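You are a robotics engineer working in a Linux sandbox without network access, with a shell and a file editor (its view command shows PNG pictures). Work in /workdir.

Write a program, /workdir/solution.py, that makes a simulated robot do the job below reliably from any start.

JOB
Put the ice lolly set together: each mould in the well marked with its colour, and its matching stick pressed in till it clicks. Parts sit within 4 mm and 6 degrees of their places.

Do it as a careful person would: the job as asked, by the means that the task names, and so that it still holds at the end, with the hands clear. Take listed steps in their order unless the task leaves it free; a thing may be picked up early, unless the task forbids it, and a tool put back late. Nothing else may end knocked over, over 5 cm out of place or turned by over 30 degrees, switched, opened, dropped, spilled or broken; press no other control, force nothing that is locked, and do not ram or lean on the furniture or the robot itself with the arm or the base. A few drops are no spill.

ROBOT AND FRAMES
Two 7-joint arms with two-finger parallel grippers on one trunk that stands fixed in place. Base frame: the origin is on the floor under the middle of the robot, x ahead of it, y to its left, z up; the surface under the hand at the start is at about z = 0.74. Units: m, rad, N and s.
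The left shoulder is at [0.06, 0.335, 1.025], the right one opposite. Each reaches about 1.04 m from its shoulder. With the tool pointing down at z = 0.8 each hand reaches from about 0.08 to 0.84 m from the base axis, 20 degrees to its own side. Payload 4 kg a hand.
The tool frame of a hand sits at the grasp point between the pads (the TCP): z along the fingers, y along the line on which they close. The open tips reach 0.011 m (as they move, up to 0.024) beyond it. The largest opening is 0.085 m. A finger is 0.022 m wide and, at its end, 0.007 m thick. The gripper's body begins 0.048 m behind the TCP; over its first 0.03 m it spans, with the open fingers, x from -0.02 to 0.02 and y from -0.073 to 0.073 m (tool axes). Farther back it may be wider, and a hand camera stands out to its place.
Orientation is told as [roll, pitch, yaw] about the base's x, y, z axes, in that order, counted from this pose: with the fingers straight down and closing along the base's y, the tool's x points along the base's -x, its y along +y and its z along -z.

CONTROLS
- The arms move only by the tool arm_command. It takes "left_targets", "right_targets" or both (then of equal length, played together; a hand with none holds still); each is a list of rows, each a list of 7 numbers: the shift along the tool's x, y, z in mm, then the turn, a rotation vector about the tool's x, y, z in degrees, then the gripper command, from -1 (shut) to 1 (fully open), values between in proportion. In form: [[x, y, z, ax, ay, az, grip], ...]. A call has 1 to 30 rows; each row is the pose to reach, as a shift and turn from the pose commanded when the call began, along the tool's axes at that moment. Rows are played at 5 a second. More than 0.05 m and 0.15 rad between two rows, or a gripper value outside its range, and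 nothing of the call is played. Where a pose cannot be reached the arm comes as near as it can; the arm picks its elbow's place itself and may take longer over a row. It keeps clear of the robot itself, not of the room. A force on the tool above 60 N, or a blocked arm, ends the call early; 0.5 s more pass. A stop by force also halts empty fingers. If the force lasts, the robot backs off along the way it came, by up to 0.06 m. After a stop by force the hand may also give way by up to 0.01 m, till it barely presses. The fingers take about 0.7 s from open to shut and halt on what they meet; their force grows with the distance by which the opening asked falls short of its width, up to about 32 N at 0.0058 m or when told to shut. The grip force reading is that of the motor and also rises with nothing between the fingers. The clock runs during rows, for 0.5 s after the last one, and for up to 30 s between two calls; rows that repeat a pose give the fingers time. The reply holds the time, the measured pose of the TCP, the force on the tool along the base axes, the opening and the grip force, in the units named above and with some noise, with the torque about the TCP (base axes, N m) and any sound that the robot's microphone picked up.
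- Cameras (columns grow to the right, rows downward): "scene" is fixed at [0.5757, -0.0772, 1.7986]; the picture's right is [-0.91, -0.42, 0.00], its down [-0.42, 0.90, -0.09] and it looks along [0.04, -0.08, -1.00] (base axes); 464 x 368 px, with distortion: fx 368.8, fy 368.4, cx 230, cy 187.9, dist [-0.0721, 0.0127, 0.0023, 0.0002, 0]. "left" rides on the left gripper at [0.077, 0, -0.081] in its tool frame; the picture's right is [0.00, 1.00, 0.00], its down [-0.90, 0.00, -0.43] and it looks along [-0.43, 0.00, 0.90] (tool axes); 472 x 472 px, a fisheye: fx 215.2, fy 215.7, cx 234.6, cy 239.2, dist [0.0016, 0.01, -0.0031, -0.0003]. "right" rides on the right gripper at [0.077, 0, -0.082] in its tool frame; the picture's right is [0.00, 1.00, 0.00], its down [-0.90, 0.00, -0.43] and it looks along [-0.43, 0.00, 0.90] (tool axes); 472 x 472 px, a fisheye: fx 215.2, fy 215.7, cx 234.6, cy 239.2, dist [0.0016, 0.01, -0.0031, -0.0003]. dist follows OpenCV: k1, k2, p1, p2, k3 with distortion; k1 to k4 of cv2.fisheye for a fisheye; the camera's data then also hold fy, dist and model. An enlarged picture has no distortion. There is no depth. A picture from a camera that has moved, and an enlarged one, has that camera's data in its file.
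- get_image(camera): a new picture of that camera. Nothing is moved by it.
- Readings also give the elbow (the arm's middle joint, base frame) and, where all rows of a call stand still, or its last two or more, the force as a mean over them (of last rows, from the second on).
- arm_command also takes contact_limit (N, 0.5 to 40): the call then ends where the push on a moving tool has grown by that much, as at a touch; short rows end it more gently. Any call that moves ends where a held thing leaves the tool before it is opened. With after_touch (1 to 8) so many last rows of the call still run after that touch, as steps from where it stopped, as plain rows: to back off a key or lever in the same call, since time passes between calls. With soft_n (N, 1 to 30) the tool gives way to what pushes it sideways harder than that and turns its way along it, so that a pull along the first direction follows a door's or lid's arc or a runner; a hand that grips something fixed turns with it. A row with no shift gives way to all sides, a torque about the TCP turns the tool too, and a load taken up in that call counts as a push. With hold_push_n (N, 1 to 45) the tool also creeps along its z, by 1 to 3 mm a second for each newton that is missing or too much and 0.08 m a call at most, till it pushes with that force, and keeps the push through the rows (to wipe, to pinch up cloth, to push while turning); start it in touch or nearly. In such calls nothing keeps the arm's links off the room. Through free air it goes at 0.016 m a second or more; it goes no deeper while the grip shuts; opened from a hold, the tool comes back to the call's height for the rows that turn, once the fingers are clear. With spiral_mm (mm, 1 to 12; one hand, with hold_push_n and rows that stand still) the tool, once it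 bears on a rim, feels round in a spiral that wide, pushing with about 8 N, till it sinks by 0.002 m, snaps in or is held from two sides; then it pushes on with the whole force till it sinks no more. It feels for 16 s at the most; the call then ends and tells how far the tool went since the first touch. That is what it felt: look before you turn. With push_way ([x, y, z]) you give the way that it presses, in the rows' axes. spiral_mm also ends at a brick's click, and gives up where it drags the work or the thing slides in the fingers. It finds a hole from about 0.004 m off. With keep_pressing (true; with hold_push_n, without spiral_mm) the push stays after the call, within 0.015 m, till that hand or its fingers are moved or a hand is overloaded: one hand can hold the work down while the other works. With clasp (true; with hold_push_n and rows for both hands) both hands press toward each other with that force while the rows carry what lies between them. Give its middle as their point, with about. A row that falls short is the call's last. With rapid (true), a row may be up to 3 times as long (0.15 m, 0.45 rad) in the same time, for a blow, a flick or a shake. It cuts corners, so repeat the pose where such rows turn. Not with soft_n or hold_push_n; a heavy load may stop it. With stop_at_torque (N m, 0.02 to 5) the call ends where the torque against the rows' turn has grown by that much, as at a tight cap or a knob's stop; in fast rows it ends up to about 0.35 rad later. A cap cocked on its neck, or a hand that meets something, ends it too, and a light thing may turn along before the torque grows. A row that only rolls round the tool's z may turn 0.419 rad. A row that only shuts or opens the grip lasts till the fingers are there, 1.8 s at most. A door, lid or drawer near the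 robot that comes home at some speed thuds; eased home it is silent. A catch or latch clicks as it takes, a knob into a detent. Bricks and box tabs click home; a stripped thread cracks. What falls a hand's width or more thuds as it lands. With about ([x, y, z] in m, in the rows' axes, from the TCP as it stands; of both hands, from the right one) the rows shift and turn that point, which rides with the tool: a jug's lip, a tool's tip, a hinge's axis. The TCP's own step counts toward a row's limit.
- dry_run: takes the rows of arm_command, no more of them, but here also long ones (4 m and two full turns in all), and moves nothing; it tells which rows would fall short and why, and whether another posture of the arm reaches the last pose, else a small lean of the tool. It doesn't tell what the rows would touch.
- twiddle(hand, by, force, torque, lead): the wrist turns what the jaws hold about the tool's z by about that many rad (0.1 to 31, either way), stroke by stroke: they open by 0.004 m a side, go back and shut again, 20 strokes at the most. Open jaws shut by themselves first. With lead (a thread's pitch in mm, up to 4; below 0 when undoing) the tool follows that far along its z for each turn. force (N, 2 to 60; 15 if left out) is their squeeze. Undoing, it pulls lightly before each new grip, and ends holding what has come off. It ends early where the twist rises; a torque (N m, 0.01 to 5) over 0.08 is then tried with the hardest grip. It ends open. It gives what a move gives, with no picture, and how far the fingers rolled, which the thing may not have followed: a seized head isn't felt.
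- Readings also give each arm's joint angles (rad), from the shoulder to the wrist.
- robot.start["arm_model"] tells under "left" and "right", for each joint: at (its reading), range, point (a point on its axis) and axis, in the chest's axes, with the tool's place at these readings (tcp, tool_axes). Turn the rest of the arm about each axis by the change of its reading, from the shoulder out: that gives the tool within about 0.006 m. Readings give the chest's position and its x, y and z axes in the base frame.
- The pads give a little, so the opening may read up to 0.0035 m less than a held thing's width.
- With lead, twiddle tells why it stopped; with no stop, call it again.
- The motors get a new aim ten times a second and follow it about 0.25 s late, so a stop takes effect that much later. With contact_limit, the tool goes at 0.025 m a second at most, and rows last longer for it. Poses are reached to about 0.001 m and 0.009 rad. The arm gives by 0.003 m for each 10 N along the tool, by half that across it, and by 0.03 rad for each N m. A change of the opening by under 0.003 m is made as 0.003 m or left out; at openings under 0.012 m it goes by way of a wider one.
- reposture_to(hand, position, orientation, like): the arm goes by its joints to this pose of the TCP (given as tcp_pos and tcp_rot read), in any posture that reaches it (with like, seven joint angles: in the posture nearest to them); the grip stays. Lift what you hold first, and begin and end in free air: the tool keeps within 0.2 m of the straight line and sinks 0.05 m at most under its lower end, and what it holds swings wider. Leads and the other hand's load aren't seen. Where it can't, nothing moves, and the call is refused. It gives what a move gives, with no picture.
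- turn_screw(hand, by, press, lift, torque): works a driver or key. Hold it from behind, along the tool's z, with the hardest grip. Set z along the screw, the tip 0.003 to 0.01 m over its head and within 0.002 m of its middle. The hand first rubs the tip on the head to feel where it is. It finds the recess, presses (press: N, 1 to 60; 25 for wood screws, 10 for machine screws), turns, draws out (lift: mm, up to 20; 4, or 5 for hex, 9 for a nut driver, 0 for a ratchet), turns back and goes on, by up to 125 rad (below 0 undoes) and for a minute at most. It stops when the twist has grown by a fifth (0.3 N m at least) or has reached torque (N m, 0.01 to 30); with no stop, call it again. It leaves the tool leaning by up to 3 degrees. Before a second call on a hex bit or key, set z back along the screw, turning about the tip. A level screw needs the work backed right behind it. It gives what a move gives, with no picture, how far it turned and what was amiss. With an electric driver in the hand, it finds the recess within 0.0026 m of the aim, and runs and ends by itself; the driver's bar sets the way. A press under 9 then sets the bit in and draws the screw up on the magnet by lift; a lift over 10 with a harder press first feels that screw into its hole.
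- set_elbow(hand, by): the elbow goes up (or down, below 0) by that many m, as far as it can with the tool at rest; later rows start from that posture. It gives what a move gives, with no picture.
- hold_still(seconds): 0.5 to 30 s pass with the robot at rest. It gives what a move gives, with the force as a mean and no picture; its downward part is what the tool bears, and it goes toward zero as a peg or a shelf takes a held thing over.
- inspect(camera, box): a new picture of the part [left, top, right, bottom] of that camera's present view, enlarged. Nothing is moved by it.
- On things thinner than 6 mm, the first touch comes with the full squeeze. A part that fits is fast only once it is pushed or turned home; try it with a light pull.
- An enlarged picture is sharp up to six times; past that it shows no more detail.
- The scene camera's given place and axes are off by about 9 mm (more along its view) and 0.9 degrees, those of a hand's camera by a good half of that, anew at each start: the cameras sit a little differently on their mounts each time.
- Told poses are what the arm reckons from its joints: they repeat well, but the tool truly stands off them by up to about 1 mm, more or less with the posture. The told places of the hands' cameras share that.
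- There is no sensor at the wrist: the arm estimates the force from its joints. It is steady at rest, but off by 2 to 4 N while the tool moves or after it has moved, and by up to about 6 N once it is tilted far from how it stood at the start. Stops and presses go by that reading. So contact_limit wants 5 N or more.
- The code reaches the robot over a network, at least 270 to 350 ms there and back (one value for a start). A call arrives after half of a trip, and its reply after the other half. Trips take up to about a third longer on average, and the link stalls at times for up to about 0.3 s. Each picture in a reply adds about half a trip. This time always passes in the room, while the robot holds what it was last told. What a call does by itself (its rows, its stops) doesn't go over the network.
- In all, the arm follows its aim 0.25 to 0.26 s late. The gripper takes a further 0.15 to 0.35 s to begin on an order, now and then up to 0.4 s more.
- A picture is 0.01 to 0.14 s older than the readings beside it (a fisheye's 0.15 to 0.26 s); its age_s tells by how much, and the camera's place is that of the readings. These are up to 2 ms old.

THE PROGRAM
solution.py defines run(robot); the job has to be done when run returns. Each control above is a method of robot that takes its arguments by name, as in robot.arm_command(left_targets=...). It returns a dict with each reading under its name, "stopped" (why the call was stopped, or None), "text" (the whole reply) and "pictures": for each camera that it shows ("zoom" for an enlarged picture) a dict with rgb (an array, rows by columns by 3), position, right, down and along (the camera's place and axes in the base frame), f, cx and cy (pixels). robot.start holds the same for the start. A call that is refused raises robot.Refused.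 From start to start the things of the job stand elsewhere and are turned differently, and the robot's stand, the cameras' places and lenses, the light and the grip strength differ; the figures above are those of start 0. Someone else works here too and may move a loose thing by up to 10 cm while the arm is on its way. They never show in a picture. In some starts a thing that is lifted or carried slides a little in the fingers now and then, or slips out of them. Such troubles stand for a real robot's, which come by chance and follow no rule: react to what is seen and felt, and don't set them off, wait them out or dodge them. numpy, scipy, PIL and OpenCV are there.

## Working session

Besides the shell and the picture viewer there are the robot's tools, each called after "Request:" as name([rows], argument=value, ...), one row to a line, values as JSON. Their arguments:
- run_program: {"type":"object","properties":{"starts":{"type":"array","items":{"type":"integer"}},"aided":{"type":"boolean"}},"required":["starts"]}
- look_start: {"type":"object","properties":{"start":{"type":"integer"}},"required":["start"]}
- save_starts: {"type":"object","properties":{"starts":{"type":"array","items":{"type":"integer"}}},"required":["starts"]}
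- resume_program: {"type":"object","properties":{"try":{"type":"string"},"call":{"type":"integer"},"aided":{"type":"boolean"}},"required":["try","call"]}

Start 0 reads:
t: 0.0
left_tcp_pos: [0.4274, 0.1704, 1.0849]
left_tcp_rot: [0.0, -0.002, 0.0]
left_force: [0.0, 0.0, 0.0]
left_torque: [0.0, 0.0, 0.0]
left_width: 0.0853
left_finger_force: 0.1
left_joint angles: [-0.077, 0.271, -0.648, 1.475, 0.164, 1.449, 2.569]
left_elbow: [0.1678, 0.3449, 1.4309]
right_tcp_pos: [0.4999, -0.2139, 1.0259]
right_tcp_rot: [0.002, -0.002, 0.0]
right_force: [0.0, 0.0, 0.0]
right_torque: [0.0, 0.0, 0.0]
right_width: 0.0853
right_finger_force: 0.1
right_joint angles: [-0.379, 0.581, -1.08, 1.443, 0.511, 1.419, 2.433]
right_elbow: [0.2671, -0.421, 1.3802]
chest position: [-0.0001, -0.0001, 1.0247]
chest axes: [[1.0, 0.0004, 0.0], [-0.0004, 1.0, 0.0], [0.0, 0.0, 1.0]]
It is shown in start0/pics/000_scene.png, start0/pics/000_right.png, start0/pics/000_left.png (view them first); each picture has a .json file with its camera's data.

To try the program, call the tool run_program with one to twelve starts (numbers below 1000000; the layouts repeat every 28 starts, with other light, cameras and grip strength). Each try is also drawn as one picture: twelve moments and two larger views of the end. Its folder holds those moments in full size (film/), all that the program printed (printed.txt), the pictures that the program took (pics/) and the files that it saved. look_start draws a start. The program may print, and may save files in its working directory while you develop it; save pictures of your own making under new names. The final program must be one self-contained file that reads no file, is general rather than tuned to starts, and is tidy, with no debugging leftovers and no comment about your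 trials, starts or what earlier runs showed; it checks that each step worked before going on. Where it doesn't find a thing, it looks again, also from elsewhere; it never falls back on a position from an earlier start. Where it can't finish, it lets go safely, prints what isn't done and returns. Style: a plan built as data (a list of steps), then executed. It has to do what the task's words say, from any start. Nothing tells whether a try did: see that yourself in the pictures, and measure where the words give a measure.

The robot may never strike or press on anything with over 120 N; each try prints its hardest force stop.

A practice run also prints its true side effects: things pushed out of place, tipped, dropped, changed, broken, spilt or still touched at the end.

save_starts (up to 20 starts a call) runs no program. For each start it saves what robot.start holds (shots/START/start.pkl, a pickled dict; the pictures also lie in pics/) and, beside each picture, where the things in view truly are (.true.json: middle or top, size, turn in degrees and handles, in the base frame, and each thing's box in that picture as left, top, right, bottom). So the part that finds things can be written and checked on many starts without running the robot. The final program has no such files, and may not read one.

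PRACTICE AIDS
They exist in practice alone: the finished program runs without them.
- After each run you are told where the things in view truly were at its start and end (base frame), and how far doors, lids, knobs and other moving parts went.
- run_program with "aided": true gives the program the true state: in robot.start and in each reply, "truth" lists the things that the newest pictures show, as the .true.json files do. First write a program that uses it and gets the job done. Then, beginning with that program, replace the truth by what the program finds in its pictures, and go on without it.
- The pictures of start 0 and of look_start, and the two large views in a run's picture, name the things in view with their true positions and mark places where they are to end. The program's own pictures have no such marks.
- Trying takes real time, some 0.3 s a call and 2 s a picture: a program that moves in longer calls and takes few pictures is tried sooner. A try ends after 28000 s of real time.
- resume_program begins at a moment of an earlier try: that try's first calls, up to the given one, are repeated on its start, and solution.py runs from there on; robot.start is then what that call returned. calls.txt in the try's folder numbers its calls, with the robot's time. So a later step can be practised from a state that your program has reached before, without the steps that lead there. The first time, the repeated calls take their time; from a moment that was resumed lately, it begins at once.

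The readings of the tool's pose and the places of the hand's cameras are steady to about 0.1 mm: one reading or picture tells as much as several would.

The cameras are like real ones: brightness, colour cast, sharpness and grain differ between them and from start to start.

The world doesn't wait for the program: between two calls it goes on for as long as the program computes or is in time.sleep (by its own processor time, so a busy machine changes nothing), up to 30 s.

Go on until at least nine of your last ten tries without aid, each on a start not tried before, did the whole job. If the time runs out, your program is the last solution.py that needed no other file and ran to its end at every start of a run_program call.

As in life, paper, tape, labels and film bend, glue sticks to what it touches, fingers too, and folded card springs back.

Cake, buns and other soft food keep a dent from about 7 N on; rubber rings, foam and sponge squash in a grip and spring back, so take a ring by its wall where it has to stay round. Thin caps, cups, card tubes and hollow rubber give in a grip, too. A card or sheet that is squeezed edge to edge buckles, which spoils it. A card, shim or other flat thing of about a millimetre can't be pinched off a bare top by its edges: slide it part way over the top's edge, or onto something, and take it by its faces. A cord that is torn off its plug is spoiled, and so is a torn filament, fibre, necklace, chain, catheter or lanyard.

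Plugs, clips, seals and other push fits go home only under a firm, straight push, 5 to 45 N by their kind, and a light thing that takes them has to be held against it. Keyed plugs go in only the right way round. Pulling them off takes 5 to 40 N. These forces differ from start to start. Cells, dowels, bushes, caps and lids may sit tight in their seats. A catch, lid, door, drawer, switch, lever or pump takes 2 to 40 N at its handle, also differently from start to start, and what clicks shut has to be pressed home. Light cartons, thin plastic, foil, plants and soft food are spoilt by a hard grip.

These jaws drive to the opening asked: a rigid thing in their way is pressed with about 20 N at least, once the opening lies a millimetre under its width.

```bash
cd /workdir; ls -laR . | head -50; cat start0/pics/*.json; nproc; python3 -c "import cv2, scipy, numpy; print(cv2.__version__, scipy.__version__, numpy.__version__)"
```

```text
.:
total 16
drwxr-xr-x  4 agent agent 4096 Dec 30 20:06 .
drwxr-xr-x 22 root  root  4096 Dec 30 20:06 ..
drwxr-xr-x  2 agent agent 4096 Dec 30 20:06 pics
drwxr-xr-x  3 agent agent 4096 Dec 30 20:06 start0

./pics:
total 8
drwxr-xr-x 2 agent agent 4096 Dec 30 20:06 .
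drwxr-xr-x 4 agent agent 4096 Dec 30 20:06 ..

./start0:
total 12
drwxr-xr-x 3 agent agent 4096 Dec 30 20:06 .
drwxr-xr-x 4 agent agent 4096 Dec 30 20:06 ..
drwxr-xr-x 2 agent agent 4096 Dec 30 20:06 pics

./start0/pics:
total 884
drwxr-xr-x 2 agent agent   4096 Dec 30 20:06 .
drwxr-xr-x 3 agent agent   4096 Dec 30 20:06 ..
-rw-r--r-- 1 agent agent    272 Jan  1  1970 000_left.json
-rw-r--r-- 1 agent agent 289398 Jan  1  1970 000_left.png
-rw-r--r-- 1 agent agent    270 Jan  1  1970 000_right.json
-rw-r--r-- 1 agent agent 295804 Jan  1  1970 000_right.png
-rw-r--r-- 1 agent agent    277 Jan  1  1970 000_scene.json
-rw-r--r-- 1 agent agent 294864 Jan  1  1970 000_scene.png
{"position": [0.3501, 0.1707, 1.1657], "right": [-0.0012, 1.0, -0.0012], "down": [0.9014, 0.0016, 0.4331], "along": [0.4331, -0.0006, -0.9014], "f": 215.2, "cx": 234.6, "cy": 239.2, "fy": 215.7, "dist": [0.0016, 0.01, -0.0031, -0.0003], "model": "fisheye", "age_s": 0.224}{"position": [0.4236, -0.2138, 1.1075], "right": [-0.001, 1.0, 0.0006], "down": [0.9015, 0.0006, 0.4328], "along": [0.4328, 0.0009, -0.9015], "f": 215.2, "cx": 234.6, "cy": 239.2, "fy": 215.7, "dist": [0.0016, 0.01, -0.0031, -0.0003], "model": "fisheye", "age_s": 0.228}{"position": [0.5757, -0.0772, 1.7986], "right": [-0.9054, -0.4247, 0.0], "down": [-0.4228, 0.9014, -0.093], "along": [0.0395, -0.0842, -0.9957], "f": 368.8, "cx": 230.0, "cy": 187.9, "fy": 368.4, "dist": [-0.0721, 0.0127, 0.0023, 0.0002, 0], "model": "radial", "age_s": 0.097}2
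4.12.0 1.16.1 2.3.5
```

View /workdir/start0/pics/000_scene.png

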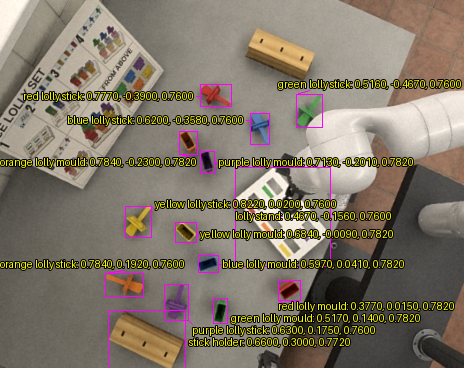

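View /workdir/start0/pics/000_right.png

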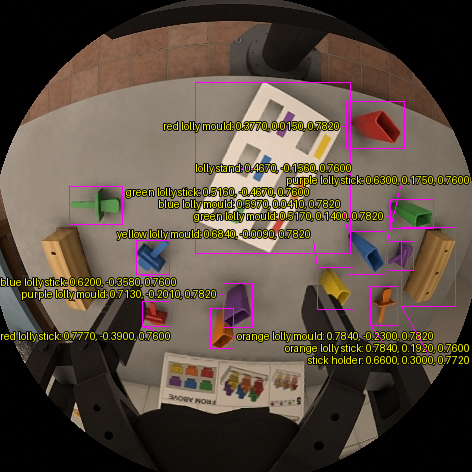

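View /workdir/start0/pics/000_left.png

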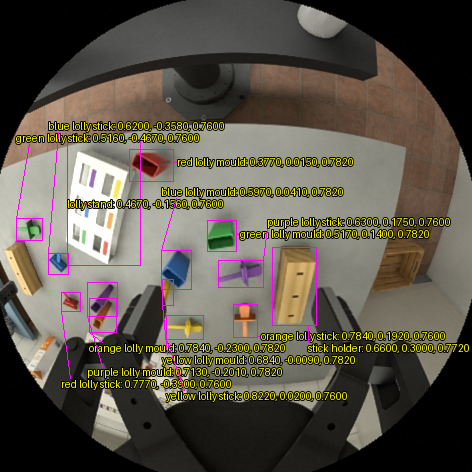

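Request:
save_starts(starts=[0,1,2,3,4,5,6,7,8,9,10,11,12,13])

```text
shots/0: start.pkl, pics/000_scene.true.json, pics/000_right.true.json, pics/000_left.true.json
shots/1: start.pkl, pics/000_scene.true.json, pics/000_right.true.json, pics/000_left.true.json
shots/2: start.pkl, pics/000_scene.true.json, pics/000_right.true.json, pics/000_left.true.json
shots/3: start.pkl, pics/000_scene.true.json, pics/000_right.true.json, pics/000_left.true.json
shots/4: start.pkl, pics/000_scene.true.json, pics/000_right.true.json, pics/000_left.true.json
shots/5: start.pkl, pics/000_scene.true.json, pics/000_right.true.json, pics/000_left.true.json
shots/6: start.pkl, pics/000_scene.true.json, pics/000_right.true.json, pics/000_left.true.json
shots/7: start.pkl, pics/000_scene.true.json, pics/000_right.true.json, pics/000_left.true.json
shots/8: start.pkl, pics/000_scene.true.json, pics/000_right.true.json, pics/000_left.true.json
shots/9: start.pkl, pics/000_scene.true.json, pics/000_right.true.json, pics/000_left.true.json
shots/10: start.pkl, pics/000_scene.true.json, pics/000_right.true.json, pics/000_left.true.json
shots/11: start.pkl, pics/000_scene.true.json, pics/000_right.true.json, pics/000_left.true.json
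shots/12: start.pkl, pics/000_scene.true.json, pics/000_right.true.json, pics/000_left.true.json
shots/13: start.pkl, pics/000_scene.true.json, pics/000_right.true.json, pics/000_left.true.json
```

```bash
cd /workdir; ls -R shots | head -40; cat shots/0/pics/*scene.true.json
```

```text
shots:
0
1
10
11
12
13
2
3
4
5
6
7
8
9

shots/0:
pics
start.pkl

shots/0/pics:
000_left.json
000_left.png
000_left.true.json
000_right.json
000_right.png
000_right.true.json
000_scene.json
000_scene.png
000_scene.true.json

shots/1:
pics
start.pkl

shots/1/pics:
000_left.json
000_left.png
000_left.true.json
000_right.json
{"time_s": 0.0, "things": [{"name": "lolly stand", "centre": [0.467, -0.156, 0.76], "size": [0.236, 0.136, 0.04], "yaw": 154.0, "tilt": 0, "foot_top_z": [0.74, 0.78], "box": [235, 167, 330, 266]}, {"name": "red lolly mould", "centre": [0.377, 0.015, 0.782], "size": [0.05, 0.026, 0.085], "yaw": 57.0, "tilt": 0, "foot_top_z": [0.74, 0.825], "box": [278, 280, 300, 300]}, {"name": "orange lolly mould", "centre": [0.784, -0.23, 0.782], "size": [0.05, 0.026, 0.085], "yaw": 145.0, "tilt": 0, "foot_top_z": [0.74, 0.825], "box": [179, 131, 197, 154]}, {"name": "yellow lolly mould", "centre": [0.684, -0.009, 0.782], "size": [0.05, 0.026, 0.085], "yaw": 162.0, "tilt": 0, "foot_top_z": [0.74, 0.825], "box": [175, 222, 196, 242]}, {"name": "green lolly mould", "centre": [0.517, 0.14, 0.782], "size": [0.05, 0.026, 0.085], "yaw": -79.0, "tilt": 0, "foot_top_z": [0.74, 0.825], "box": [213, 298, 227, 323]}, {"name": "blue lolly mould", "centre": [0.597, 0.041, 0.782], "size": [0.05, 0.026, 0.085], "yaw": 44.0, "tilt": 0, "foot_top_z": [0.74, 0.825], "box": [198, 255, 218, 272]}, {"name": "purple lolly mould", "centre": [0.713, -0.201, 0.782], "size": [0.05, 0.026, 0.085], "yaw": -49.0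, "tilt": 0, "foot_top_z": [0.74, 0.825], "box": [200, 151, 214, 173]}, {"name": "red lolly stick", "centre": [0.777, -0.39, 0.76], "size": [0.058, 0.034, 0.104], "yaw": 77.0, "tilt": 106, "foot_top_z": [0.729, 0.791], "box": [200, 84, 231, 106]}, {"name": "orange lolly stick", "centre": [0.784, 0.192, 0.76], "size": [0.058, 0.034, 0.104], "yaw": -88.0, "tilt": 106, "foot_top_z": [0.729, 0.791], "box": [105, 273, 143, 296]}, {"name": "yellow lolly stick", "centre": [0.822, 0.02, 0.76], "size": [0.058, 0.034, 0.104], "yaw": 164.0, "tilt": 106, "foot_top_z": [0.729, 0.791], "box": [125, 206, 151, 237]}, {"name": "green lolly stick", "centre": [0.516, -0.467, 0.76], "size": [0.058, 0.034, 0.104], "yaw": 170.0, "tilt": 106, "foot_top_z": [0.729, 0.791], "box": [296, 94, 322, 127]}, {"name": "blue lolly stick", "centre": [0.62, -0.358, 0.76], "size": [0.058, 0.034, 0.104], "yaw": 45.0, "tilt": 106, "foot_top_z": [0.729, 0.791], "box": [250, 113, 269, 144]}, {"name": "purple lolly stick", "centre": [0.63, 0.175, 0.76], "size": [0.058, 0.034, 0.104], "yaw": -173.0, "tilt": 106, "foot_top_z": [0.729, 0.791], "box": [164, 284, 188, 320]}, {"name": "stick holder", "centre": [0.66, 0.3, 0.772], "size": [0.068, 0.188, 0.064], "yaw": -90.0, "tilt": 0, "foot_top_z": [0.74, 0.804], "box": [108, 310, 185, 369]}]}
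```

```bash
cd /workdir; mkdir -p v; python3 -c "
import pickle, json
d=pickle.load(open('shots/0/start.pkl','rb'))
for k,v in d.items():
    if k=='pictures':
        for c,p in v.items(): print(c,{a:(b.shape if a=='rgb' else b) for a,b in p.items()})
    else: print(k,v)
from PIL import Image
for c in ['scene','left','right']:
    im=Image.fromarray(d['pictures'][c]['rgb']); im.resize((im.width*3,im.height*3),Image.LANCZOS).save(f'v/{c}.png')
"; cat shots/0/pics/*right.true.json
```

```text
stopped None
text t: 0.0
left_tcp_pos: [0.4274, 0.1704, 1.0849]
left_tcp_rot: [0.0, -0.002, 0.0]
left_force: [0.0, 0.0, 0.0]
left_torque: [0.0, 0.0, 0.0]
left_width: 0.0853
left_finger_force: 0.1
left_joint angles: [-0.077, 0.271, -0.648, 1.475, 0.164, 1.449, 2.569]
left_elbow: [0.1678, 0.3449, 1.4309]
right_tcp_pos: [0.4999, -0.2139, 1.0259]
right_tcp_rot: [0.002, -0.002, 0.0]
right_force: [0.0, 0.0, 0.0]
right_torque: [0.0, 0.0, 0.0]
right_width: 0.0853
right_finger_force: 0.1
right_joint angles: [-0.379, 0.581, -1.08, 1.443, 0.511, 1.419, 2.433]
right_elbow: [0.2671, -0.421, 1.3802]
chest position: [-0.0001, -0.0001, 1.0247]
chest axes: [[1.0, 0.0004, 0.0], [-0.0004, 1.0, 0.0], [0.0, 0.0, 1.0]]
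t 0.0
left_tcp_pos [0.4274, 0.1704, 1.0849]
left_tcp_rot [0.0, -0.002, 0.0]
left_force [0.0, 0.0, 0.0]
left_torque [0.0, 0.0, 0.0]
left_width 0.0853
left_finger_force 0.1
left_joint angles [-0.077, 0.271, -0.648, 1.475, 0.164, 1.449, 2.569]
left_elbow [0.1678, 0.3449, 1.4309]
right_tcp_pos [0.4999, -0.2139, 1.0259]
right_tcp_rot [0.002, -0.002, 0.0]
right_force [0.0, 0.0, 0.0]
right_torque [0.0, 0.0, 0.0]
right_width 0.0853
right_finger_force 0.1
right_joint angles [-0.379, 0.581, -1.08, 1.443, 0.511, 1.419, 2.433]
right_elbow [0.2671, -0.421, 1.3802]
chest position [-0.0001, -0.0001, 1.0247]
chest axes [[1.0, 0.0004, 0.0], [-0.0004, 1.0, 0.0], [0.0, 0.0, 1.0]]
scene {'position': array([ 0.5757, -0.0772,  1.7986]), 'right': array([-0.9054, -0.4247,  0.    ]), 'down': array([-0.4228,  0.9014, -0.093 ]), 'along': array([ 0.0395, -0.0842, -0.9957]), 'f': 368.8, 'cx': 230.0, 'cy': 187.9, 'fy': 368.4, 'dist': array([-0.0721,  0.0127,  0.0023,  0.0002,  0.    ]), 'model': 'radial', 'age_s': 0.097, 'rgb': (368, 464, 3)}
right {'position': array([ 0.4236, -0.2138,  1.1075]), 'right': array([-1.e-03,  1.e+00,  6.e-04]), 'down': array([9.015e-01, 6.000e-04, 4.328e-01]), 'along': array([ 4.328e-01,  9.000e-04, -9.015e-01]), 'f': 215.2, 'cx': 234.6, 'cy': 239.2, 'fy': 215.7, 'dist': array([ 0.0016,  0.01  , -0.0031, -0.0003]), 'model': 'fisheye', 'age_s': 0.228, 'rgb': (472, 472, 3)}
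left {'position': array([0.3501, 0.1707, 1.1657]), 'right': array([-0.0012,  1.    , -0.0012]), 'down': array([0.9014, 0.0016, 0.4331]), 'along': array([ 4.331e-01, -6.000e-04, -9.014e-01]), 'f': 215.2, 'cx': 234.6, 'cy': 239.2, 'fy': 215.7, 'dist': array([ 0.0016,  0.01  , -0.0031, -0.0003]), 'model': 'fisheye', 'age_s': 0.224, 'rgb': (472, 472, 3)}
arm_model {'left': {'at': [-0.07697, 0.2707, -0.64699, 1.47515, 0.16336, 1.44845, 2.56965], 'range': [[-3.05433, 3.05433], [-2.19911, 2.19911], [-3.05433, 3.05433], [0.03491, 2.53073], [-3.05433, 3.05433], [-2.04204, 2.04204], [-3.05433, 3.05433]], 'point': [[0.06, 0.33, -0.1284], [0.0596, 0.3354, 0.0], [0.1152, 0.346, 0.2027], [0.168, 0.345, 0.4065], [0.3386, 0.2276, 0.3824], [0.427, 0.1705, 0.3697], [0.4271, 0.1703, 0.2022]], 'axis': [[0.0, 0.0, -1.0], [-0.0768, 0.997, 0.0], [0.2666, 0.0205, 0.9636], [0.5178, 0.8402, -0.1612], [0.8347, -0.5374, -0.1203], [0.5414, 0.8408, 0.0004], [0.0016, -0.0006, -1.0]], 'slides': [False, False, False, False, False, False, False], 'tcp': [0.4274, 0.1702, 0.0602], 'tool_axes': [[-1.0, 0.0001, -0.0016], [0.0001, 1.0, -0.0006], [0.0016, -0.0006, -1.0]]}, 'right': {'at': [-0.37786, 0.5805, -1.08036, 1.44339, 0.51138, 1.41878, 2.43264], 'range': [[-3.05433, 3.05433], [-2.19911, 2.19911], [-3.05433, 3.05433], [0.03491, 2.53073], [-3.05433, 3.05433], [-2.04204, 2.04204], [-3.05433, 3.05433]], 'point': [[0.06, -0.33, -0.1284], [0.058, -0.335, 0.0], [0.1629, -0.3835, 0.1759], [0.2669, -0.4215, 0.3549], [0.4201, -0.2829, 0.3267], [0.4995, -0.2146, 0.3108], [0.4996, -0.2143, 0.1434]], 'axis': [[0.0, 0.0, 1.0], [0.369, 0.9294, 0.0], [-0.5097, 0.2024, -0.8362], [-0.5118, 0.71, 0.4838], [-0.7507, -0.6434, 0.1501], [-0.6508, 0.7593, 0.0], [-0.0011, -0.0009, 1.0]], 'slides': [False, False, False, False,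 False, False, False], 'tcp': [0.4997, -0.2142, 0.0013], 'tool_axes': [[-1.0, 0.0004, -0.0011], [0.0004, 1.0, 0.0009], [0.0011, 0.0009, -1.0]]}}
{"time_s": 0.0, "things": [{"name": "lolly stand", "centre": [0.467, -0.156, 0.76], "size": [0.236, 0.136, 0.04], "yaw": 154.0, "tilt": 0, "foot_top_z": [0.74, 0.78], "box": [195, 82, 350, 253]}, {"name": "red lolly mould", "centre": [0.377, 0.015, 0.782], "size": [0.05, 0.026, 0.085], "yaw": 57.0, "tilt": 0, "foot_top_z": [0.74, 0.825], "box": [346, 101, 404, 148]}, {"name": "orange lolly mould", "centre": [0.784, -0.23, 0.782], "size": [0.05, 0.026, 0.085], "yaw": 145.0, "tilt": 0, "foot_top_z": [0.74, 0.825], "box": [210, 308, 233, 348]}, {"name": "yellow lolly mould", "centre": [0.684, -0.009, 0.782], "size": [0.05, 0.026, 0.085], "yaw": 162.0, "tilt": 0, "foot_top_z": [0.74, 0.825], "box": [317, 267, 353, 309]}, {"name": "green lolly mould", "centre": [0.517, 0.14, 0.782], "size": [0.05, 0.026, 0.085], "yaw": -79.0, "tilt": 0, "foot_top_z": [0.74, 0.825], "box": [390, 199, 433, 228]}, {"name": "blue lolly mould", "centre": [0.597, 0.041, 0.782], "size": [0.05, 0.026, 0.085], "yaw": 44.0, "tilt": 0, "foot_top_z": [0.74, 0.825], "box": [347, 231, 385, 274]}, {"name": "purple lolly mould", "centre": [0.713, -0.201, 0.782], "size": [0.05, 0.026, 0.085], "yaw": -49.0, "tilt": 0, "foot_top_z": [0.74, 0.825], "box": [223, 283, 252, 327]}, {"name": "red lolly stick", "centre": [0.777, -0.39, 0.76], "size": [0.058, 0.034, 0.104], "yaw": 77.0, "tilt": 106, "foot_top_z": [0.729, 0.791], "box": [142, 301, 169, 326]}, {"name": "orange lolly stick", "centre": [0.784, 0.192, 0.76], "size": [0.058, 0.034, 0.104], "yaw": -88.0, "tilt": 106, "foot_top_z": [0.729, 0.791], "box": [370, 286, 397, 325]}, {"name": "yellow lolly stick", "centre":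 [0.822, 0.02, 0.76], "size": [0.058, 0.034, 0.104], "yaw": 164.0, "tilt": 106, "foot_top_z": [0.729, 0.791]}, {"name": "green lolly stick", "centre": [0.516, -0.467, 0.76], "size": [0.058, 0.034, 0.104], "yaw": 170.0, "tilt": 106, "foot_top_z": [0.729, 0.791], "box": [69, 186, 122, 224]}, {"name": "blue lolly stick", "centre": [0.62, -0.358, 0.76], "size": [0.058, 0.034, 0.104], "yaw": 45.0, "tilt": 106, "foot_top_z": [0.729, 0.791], "box": [136, 240, 169, 274]}, {"name": "purple lolly stick", "centre": [0.63, 0.175, 0.76], "size": [0.058, 0.034, 0.104], "yaw": -173.0, "tilt": 106, "foot_top_z": [0.729, 0.791], "box": [387, 241, 413, 270]}, {"name": "stick holder", "centre": [0.66, 0.3, 0.772], "size": [0.068, 0.188, 0.064], "yaw": -90.0, "tilt": 0, "foot_top_z": [0.74, 0.804], "box": [401, 227, 455, 306]}]}
```

View /workdir/v/scene.png

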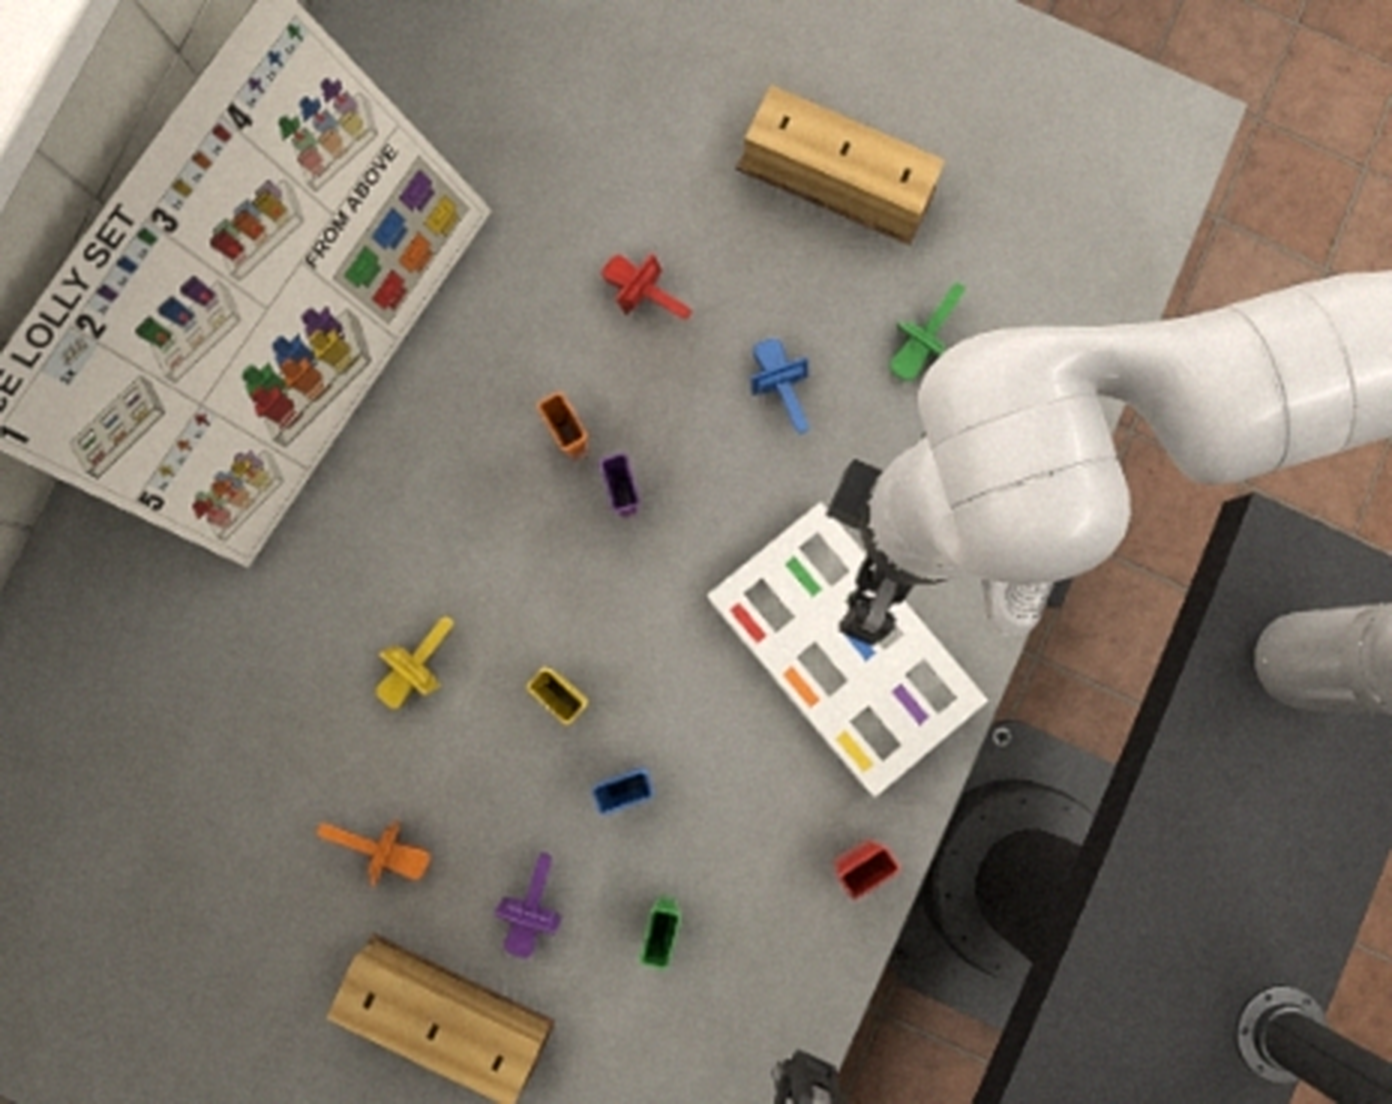

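View /workdir/v/right.png

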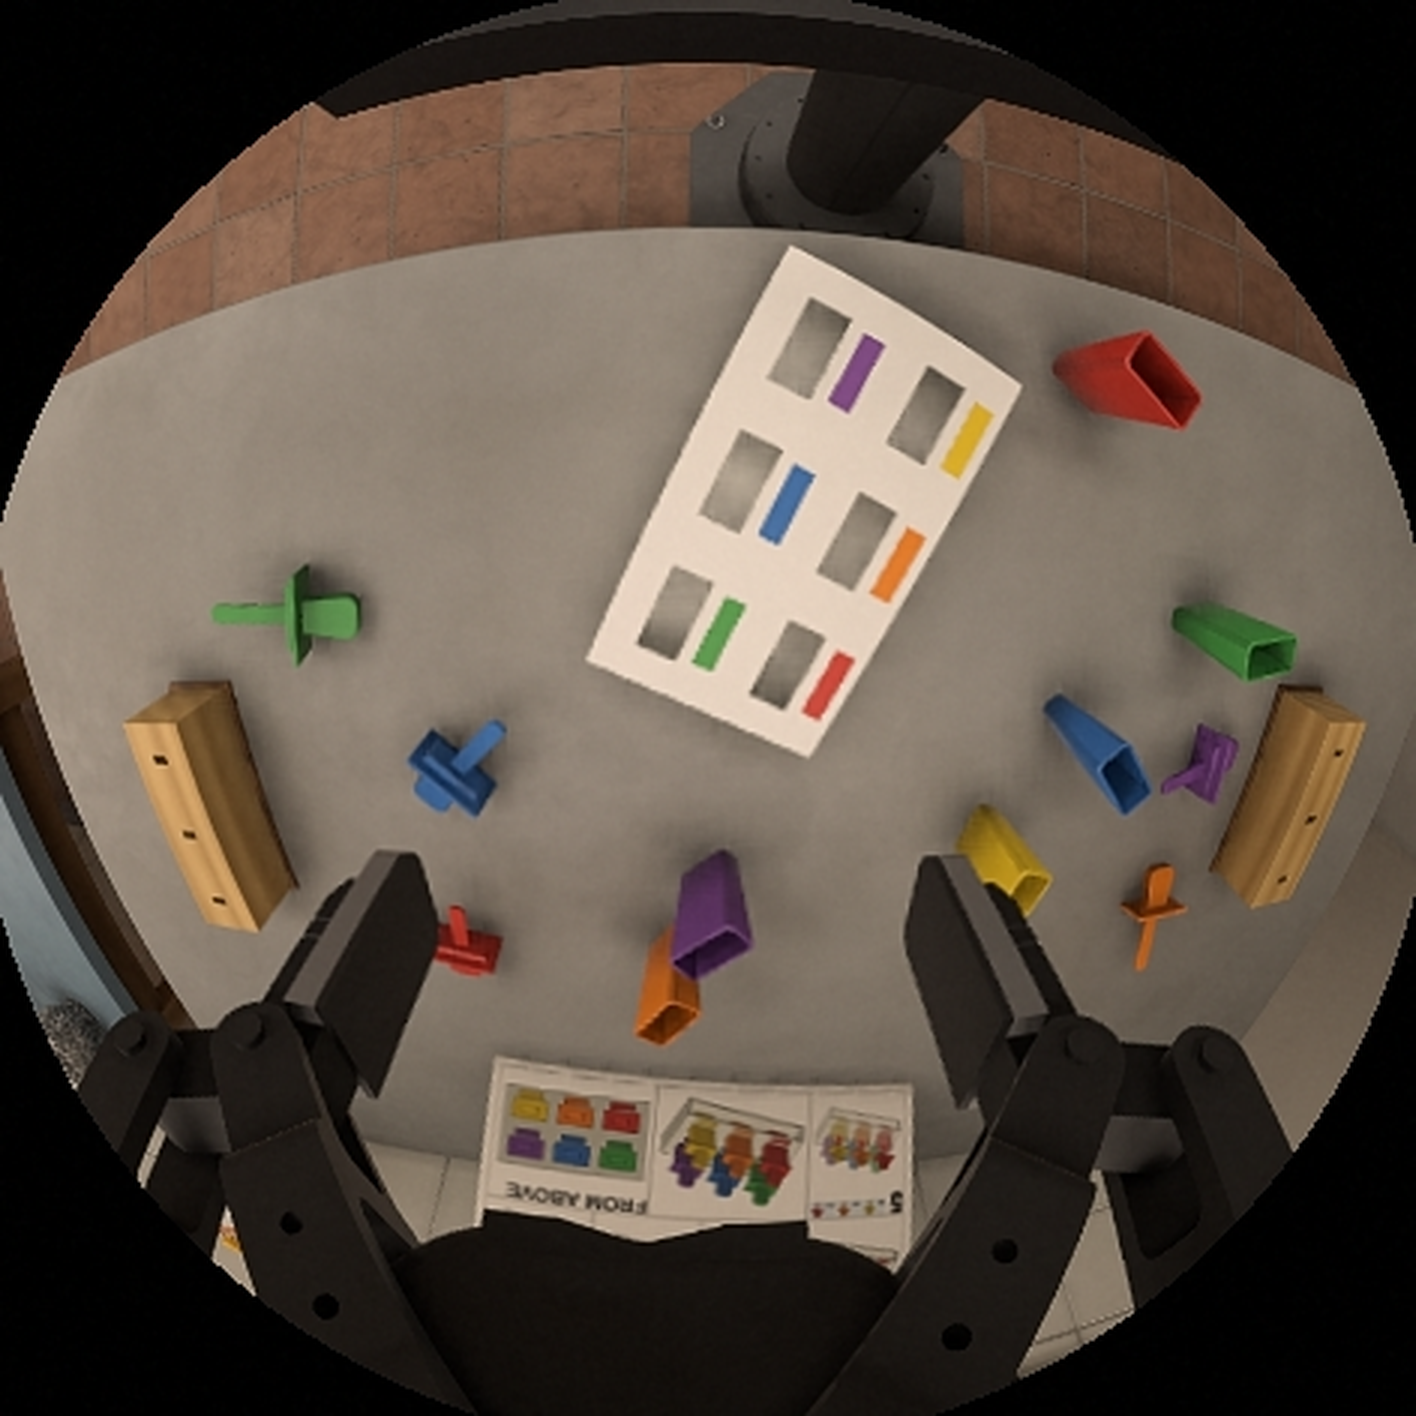

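Request:
save_starts(starts=[14,15,16,17,18,19,20,21,22,23,24,25,26,27])

```text
shots/14: start.pkl, pics/000_scene.true.json, pics/000_right.true.json, pics/000_left.true.json
shots/15: start.pkl, pics/000_scene.true.json, pics/000_right.true.json, pics/000_left.true.json
shots/16: start.pkl, pics/000_scene.true.json, pics/000_right.true.json, pics/000_left.true.json
shots/17: start.pkl, pics/000_scene.true.json, pics/000_right.true.json, pics/000_left.true.json
shots/18: start.pkl, pics/000_scene.true.json, pics/000_right.true.json, pics/000_left.true.json
shots/19: start.pkl, pics/000_scene.true.json, pics/000_right.true.json, pics/000_left.true.json
shots/20: start.pkl, pics/000_scene.true.json, pics/000_right.true.json, pics/000_left.true.json
shots/21: start.pkl, pics/000_scene.true.json, pics/000_right.true.json, pics/000_left.true.json
shots/22: start.pkl, pics/000_scene.true.json, pics/000_right.true.json, pics/000_left.true.json
shots/23: start.pkl, pics/000_scene.true.json, pics/000_right.true.json, pics/000_left.true.json
shots/24: start.pkl, pics/000_scene.true.json, pics/000_right.true.json, pics/000_left.true.json
shots/25: start.pkl, pics/000_scene.true.json, pics/000_right.true.json, pics/000_left.true.json
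shots/26: start.pkl, pics/000_scene.true.json, pics/000_right.true.json, pics/000_left.true.json
shots/27: start.pkl, pics/000_scene.true.json, pics/000_right.true.json, pics/000_left.true.json
```

```bash
cd /workdir; python3 -c "
import pickle, json
from PIL import Image
for k in range(0,24,12):
    W=Image.new('RGB',(464*4,368*3))
    for i in range(12):
        d=pickle.load(open(f'shots/{k+i}/start.pkl','rb'))
        im=Image.fromarray(d['pictures']['scene']['rgb']); print(k+i,im.size, d['pictures']['scene']['position'], d['pictures']['scene']['f'], d['pictures']['left']['rgb'].shape, d['pictures']['left']['f'], d['left_tcp_pos'], d['right_tcp_pos'], d['chest position'])
        W.paste(im,(464*(i%4),368*(i//4)))
    W.save(f'v/all{k}.png')
"
```

```text
0 (464, 368) [ 0.5757 -0.0772  1.7986] 368.8 (472, 472, 3) 215.2 [0.4274, 0.1704, 1.0849] [0.4999, -0.2139, 1.0259] [-0.0001, -0.0001, 1.0247]
1 (464, 368) [ 0.1725 -0.3071  2.2391] 465.9 (472, 472, 3) 215.2 [0.4454, 0.1136, 1.0847] [0.4776, -0.259, 1.0637] [0.0, -0.0001, 1.0248]
2 (464, 368) [ 0.4252 -0.1408  1.9106] 339.1 (472, 472, 3) 215.2 [0.526, 0.2684, 1.0224] [0.4291, -0.1656, 1.0692] [0.0, -0.0001, 1.0248]
3 (464, 368) [ 0.1599 -0.188   1.9365] 317.4 (472, 472, 3) 215.2 [0.4498, 0.0962, 1.0437] [0.5169, -0.356, 1.0197] [-0.0001, -0.0, 1.0247]
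4 (464, 368) [0.341  0.023  1.9599] 349.7 (472, 472, 3) 215.2 [0.5413, 0.0473, 1.0758] [0.5005, -0.4197, 1.0239] [0.0, -0.0001, 1.0249]
5 (464, 368) [0.1173 0.0183 2.2382] 452.3 (472, 472, 3) 215.2 [0.4514, 0.0882, 1.0408] [0.4118, -0.2054, 1.0968] [-0.0001, -0.0001, 1.0249]
6 (464, 368) [ 0.1132 -0.7263  1.5808] 361.2 (472, 472, 3) 215.2 [0.4292, 0.166, 1.0928] [0.4174, -0.193, 1.0842] [0.0, -0.0001, 1.0247]
7 (464, 368) [0.3784 0.1629 1.9176] 384.7 (472, 472, 3) 215.2 [0.5255, 0.1403, 0.9953] [0.4666, -0.2782, 1.0539] [0.0002, -0.0001, 1.0248]
8 (464, 368) [0.3866 0.0985 1.8856] 298.3 (472, 472, 3) 215.2 [0.4468, 0.3086, 1.0754] [0.5198, -0.158, 0.997] [-0.0, -0.0, 1.0248]
9 (464, 368) [0.4555 0.1047 1.9864] 238.6 (472, 472, 3) 215.2 [0.3759, -0.0165, 1.0917] [0.4553, -0.4261, 1.0996] [0.0001, 0.0002, 1.025]
10 (464, 368) [ 0.1314 -0.2331  1.7742] 351.9 (472, 472, 3) 215.2 [0.4483, 0.1019, 1.0631] [0.4689, -0.2748, 1.0216] [0.0001, -0.0, 1.0246]
11 (464, 368) [ 0.1358 -0.017   1.8608] 351.4 (472, 472, 3) 215.2 [0.5129, 0.1806, 1.0282] [0.501, -0.2112, 1.0361] [-0.0, -0.0001, 1.0247]
12 (464, 368) [0.2047 0.1262 2.2603] 457.5 (472, 472, 3) 215.2 [0.455, 0.0719, 1.0348] [0.5121, -0.4323, 1.0548] [-0.0001, 0.0, 1.0249]
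13 (464, 368) [ 0.3103 -0.0175  1.997 ] 312.4 (472, 472, 3) 215.2 [0.5426, 0.0323, 1.0932] [0.4967, -0.3822, 1.031] [-0.0002, -0.0001, 1.0247]
14 (464, 368) [ 0.2046 -0.202   2.3345] 465.9 (472, 472, 3) 215.2 [0.5416, 0.0482, 1.0627] [0.4753, -0.409, 1.0206] [-0.0001, -0.0001, 1.0249]
15 (464, 368) [ 0.2347 -0.6151  2.238 ] 444.7 (472, 472, 3) 215.2 [0.4352, 0.149, 1.0972] [0.4177, -0.1925, 1.0803] [0.0001, 0.0001, 1.0248]
16 (464, 368) [0.1632 0.027  1.8326] 407.7 (472, 472, 3) 215.2 [0.4398, 0.1341, 1.0718] [0.4799, -0.2561, 1.0384] [-0.0, -0.0001, 1.0247]
17 (464, 368) [0.3106 0.2081 1.9098] 430.2 (472, 472, 3) 215.2 [0.477, 0.2606, 1.0139] [0.4364, -0.1471, 1.0755] [0.0, 0.0001, 1.0248]
18 (464, 368) [ 0.3063 -0.2978  1.9458] 365.6 (472, 472, 3) 215.2 [0.4557, 0.0625, 1.0897] [0.4508, -0.4364, 1.0605] [0.0002, 0.0001, 1.0249]
19 (464, 368) [0.2852 0.1185 1.9146] 391.6 (472, 472, 3) 215.2 [0.4694, 0.2736, 1.0401] [0.5201, -0.1568, 1.0231] [0.0001, -0.0, 1.0249]
20 (464, 368) [ 0.251  -0.1925  1.8497] 335.8 (472, 472, 3) 215.2 [0.5399, -0.0644, 1.076] [0.3984, -0.5871, 1.0398] [-0.0001, 0.0, 1.0248]
21 (464, 368) [ 0.3559 -0.2239  1.95  ] 378.2 (472, 472, 3) 215.2 [0.4542, 0.0702, 1.0648] [0.4606, -0.2884, 1.0237] [-0.0001, -0.0, 1.0249]
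22 (464, 368) [0.4965 0.1753 1.8552] 312.0 (472, 472, 3) 215.2 [0.4349, 0.1476, 1.0943] [0.4277, -0.169, 1.097] [-0.0, -0.0001, 1.0249]
23 (464, 368) [ 0.4216 -0.0276  1.8154] 397.1 (472, 472, 3) 215.2 [0.5418, 0.0415, 1.0913] [0.4997, -0.4448, 1.0422] [-0.0, 0.0, 1.0247]
```

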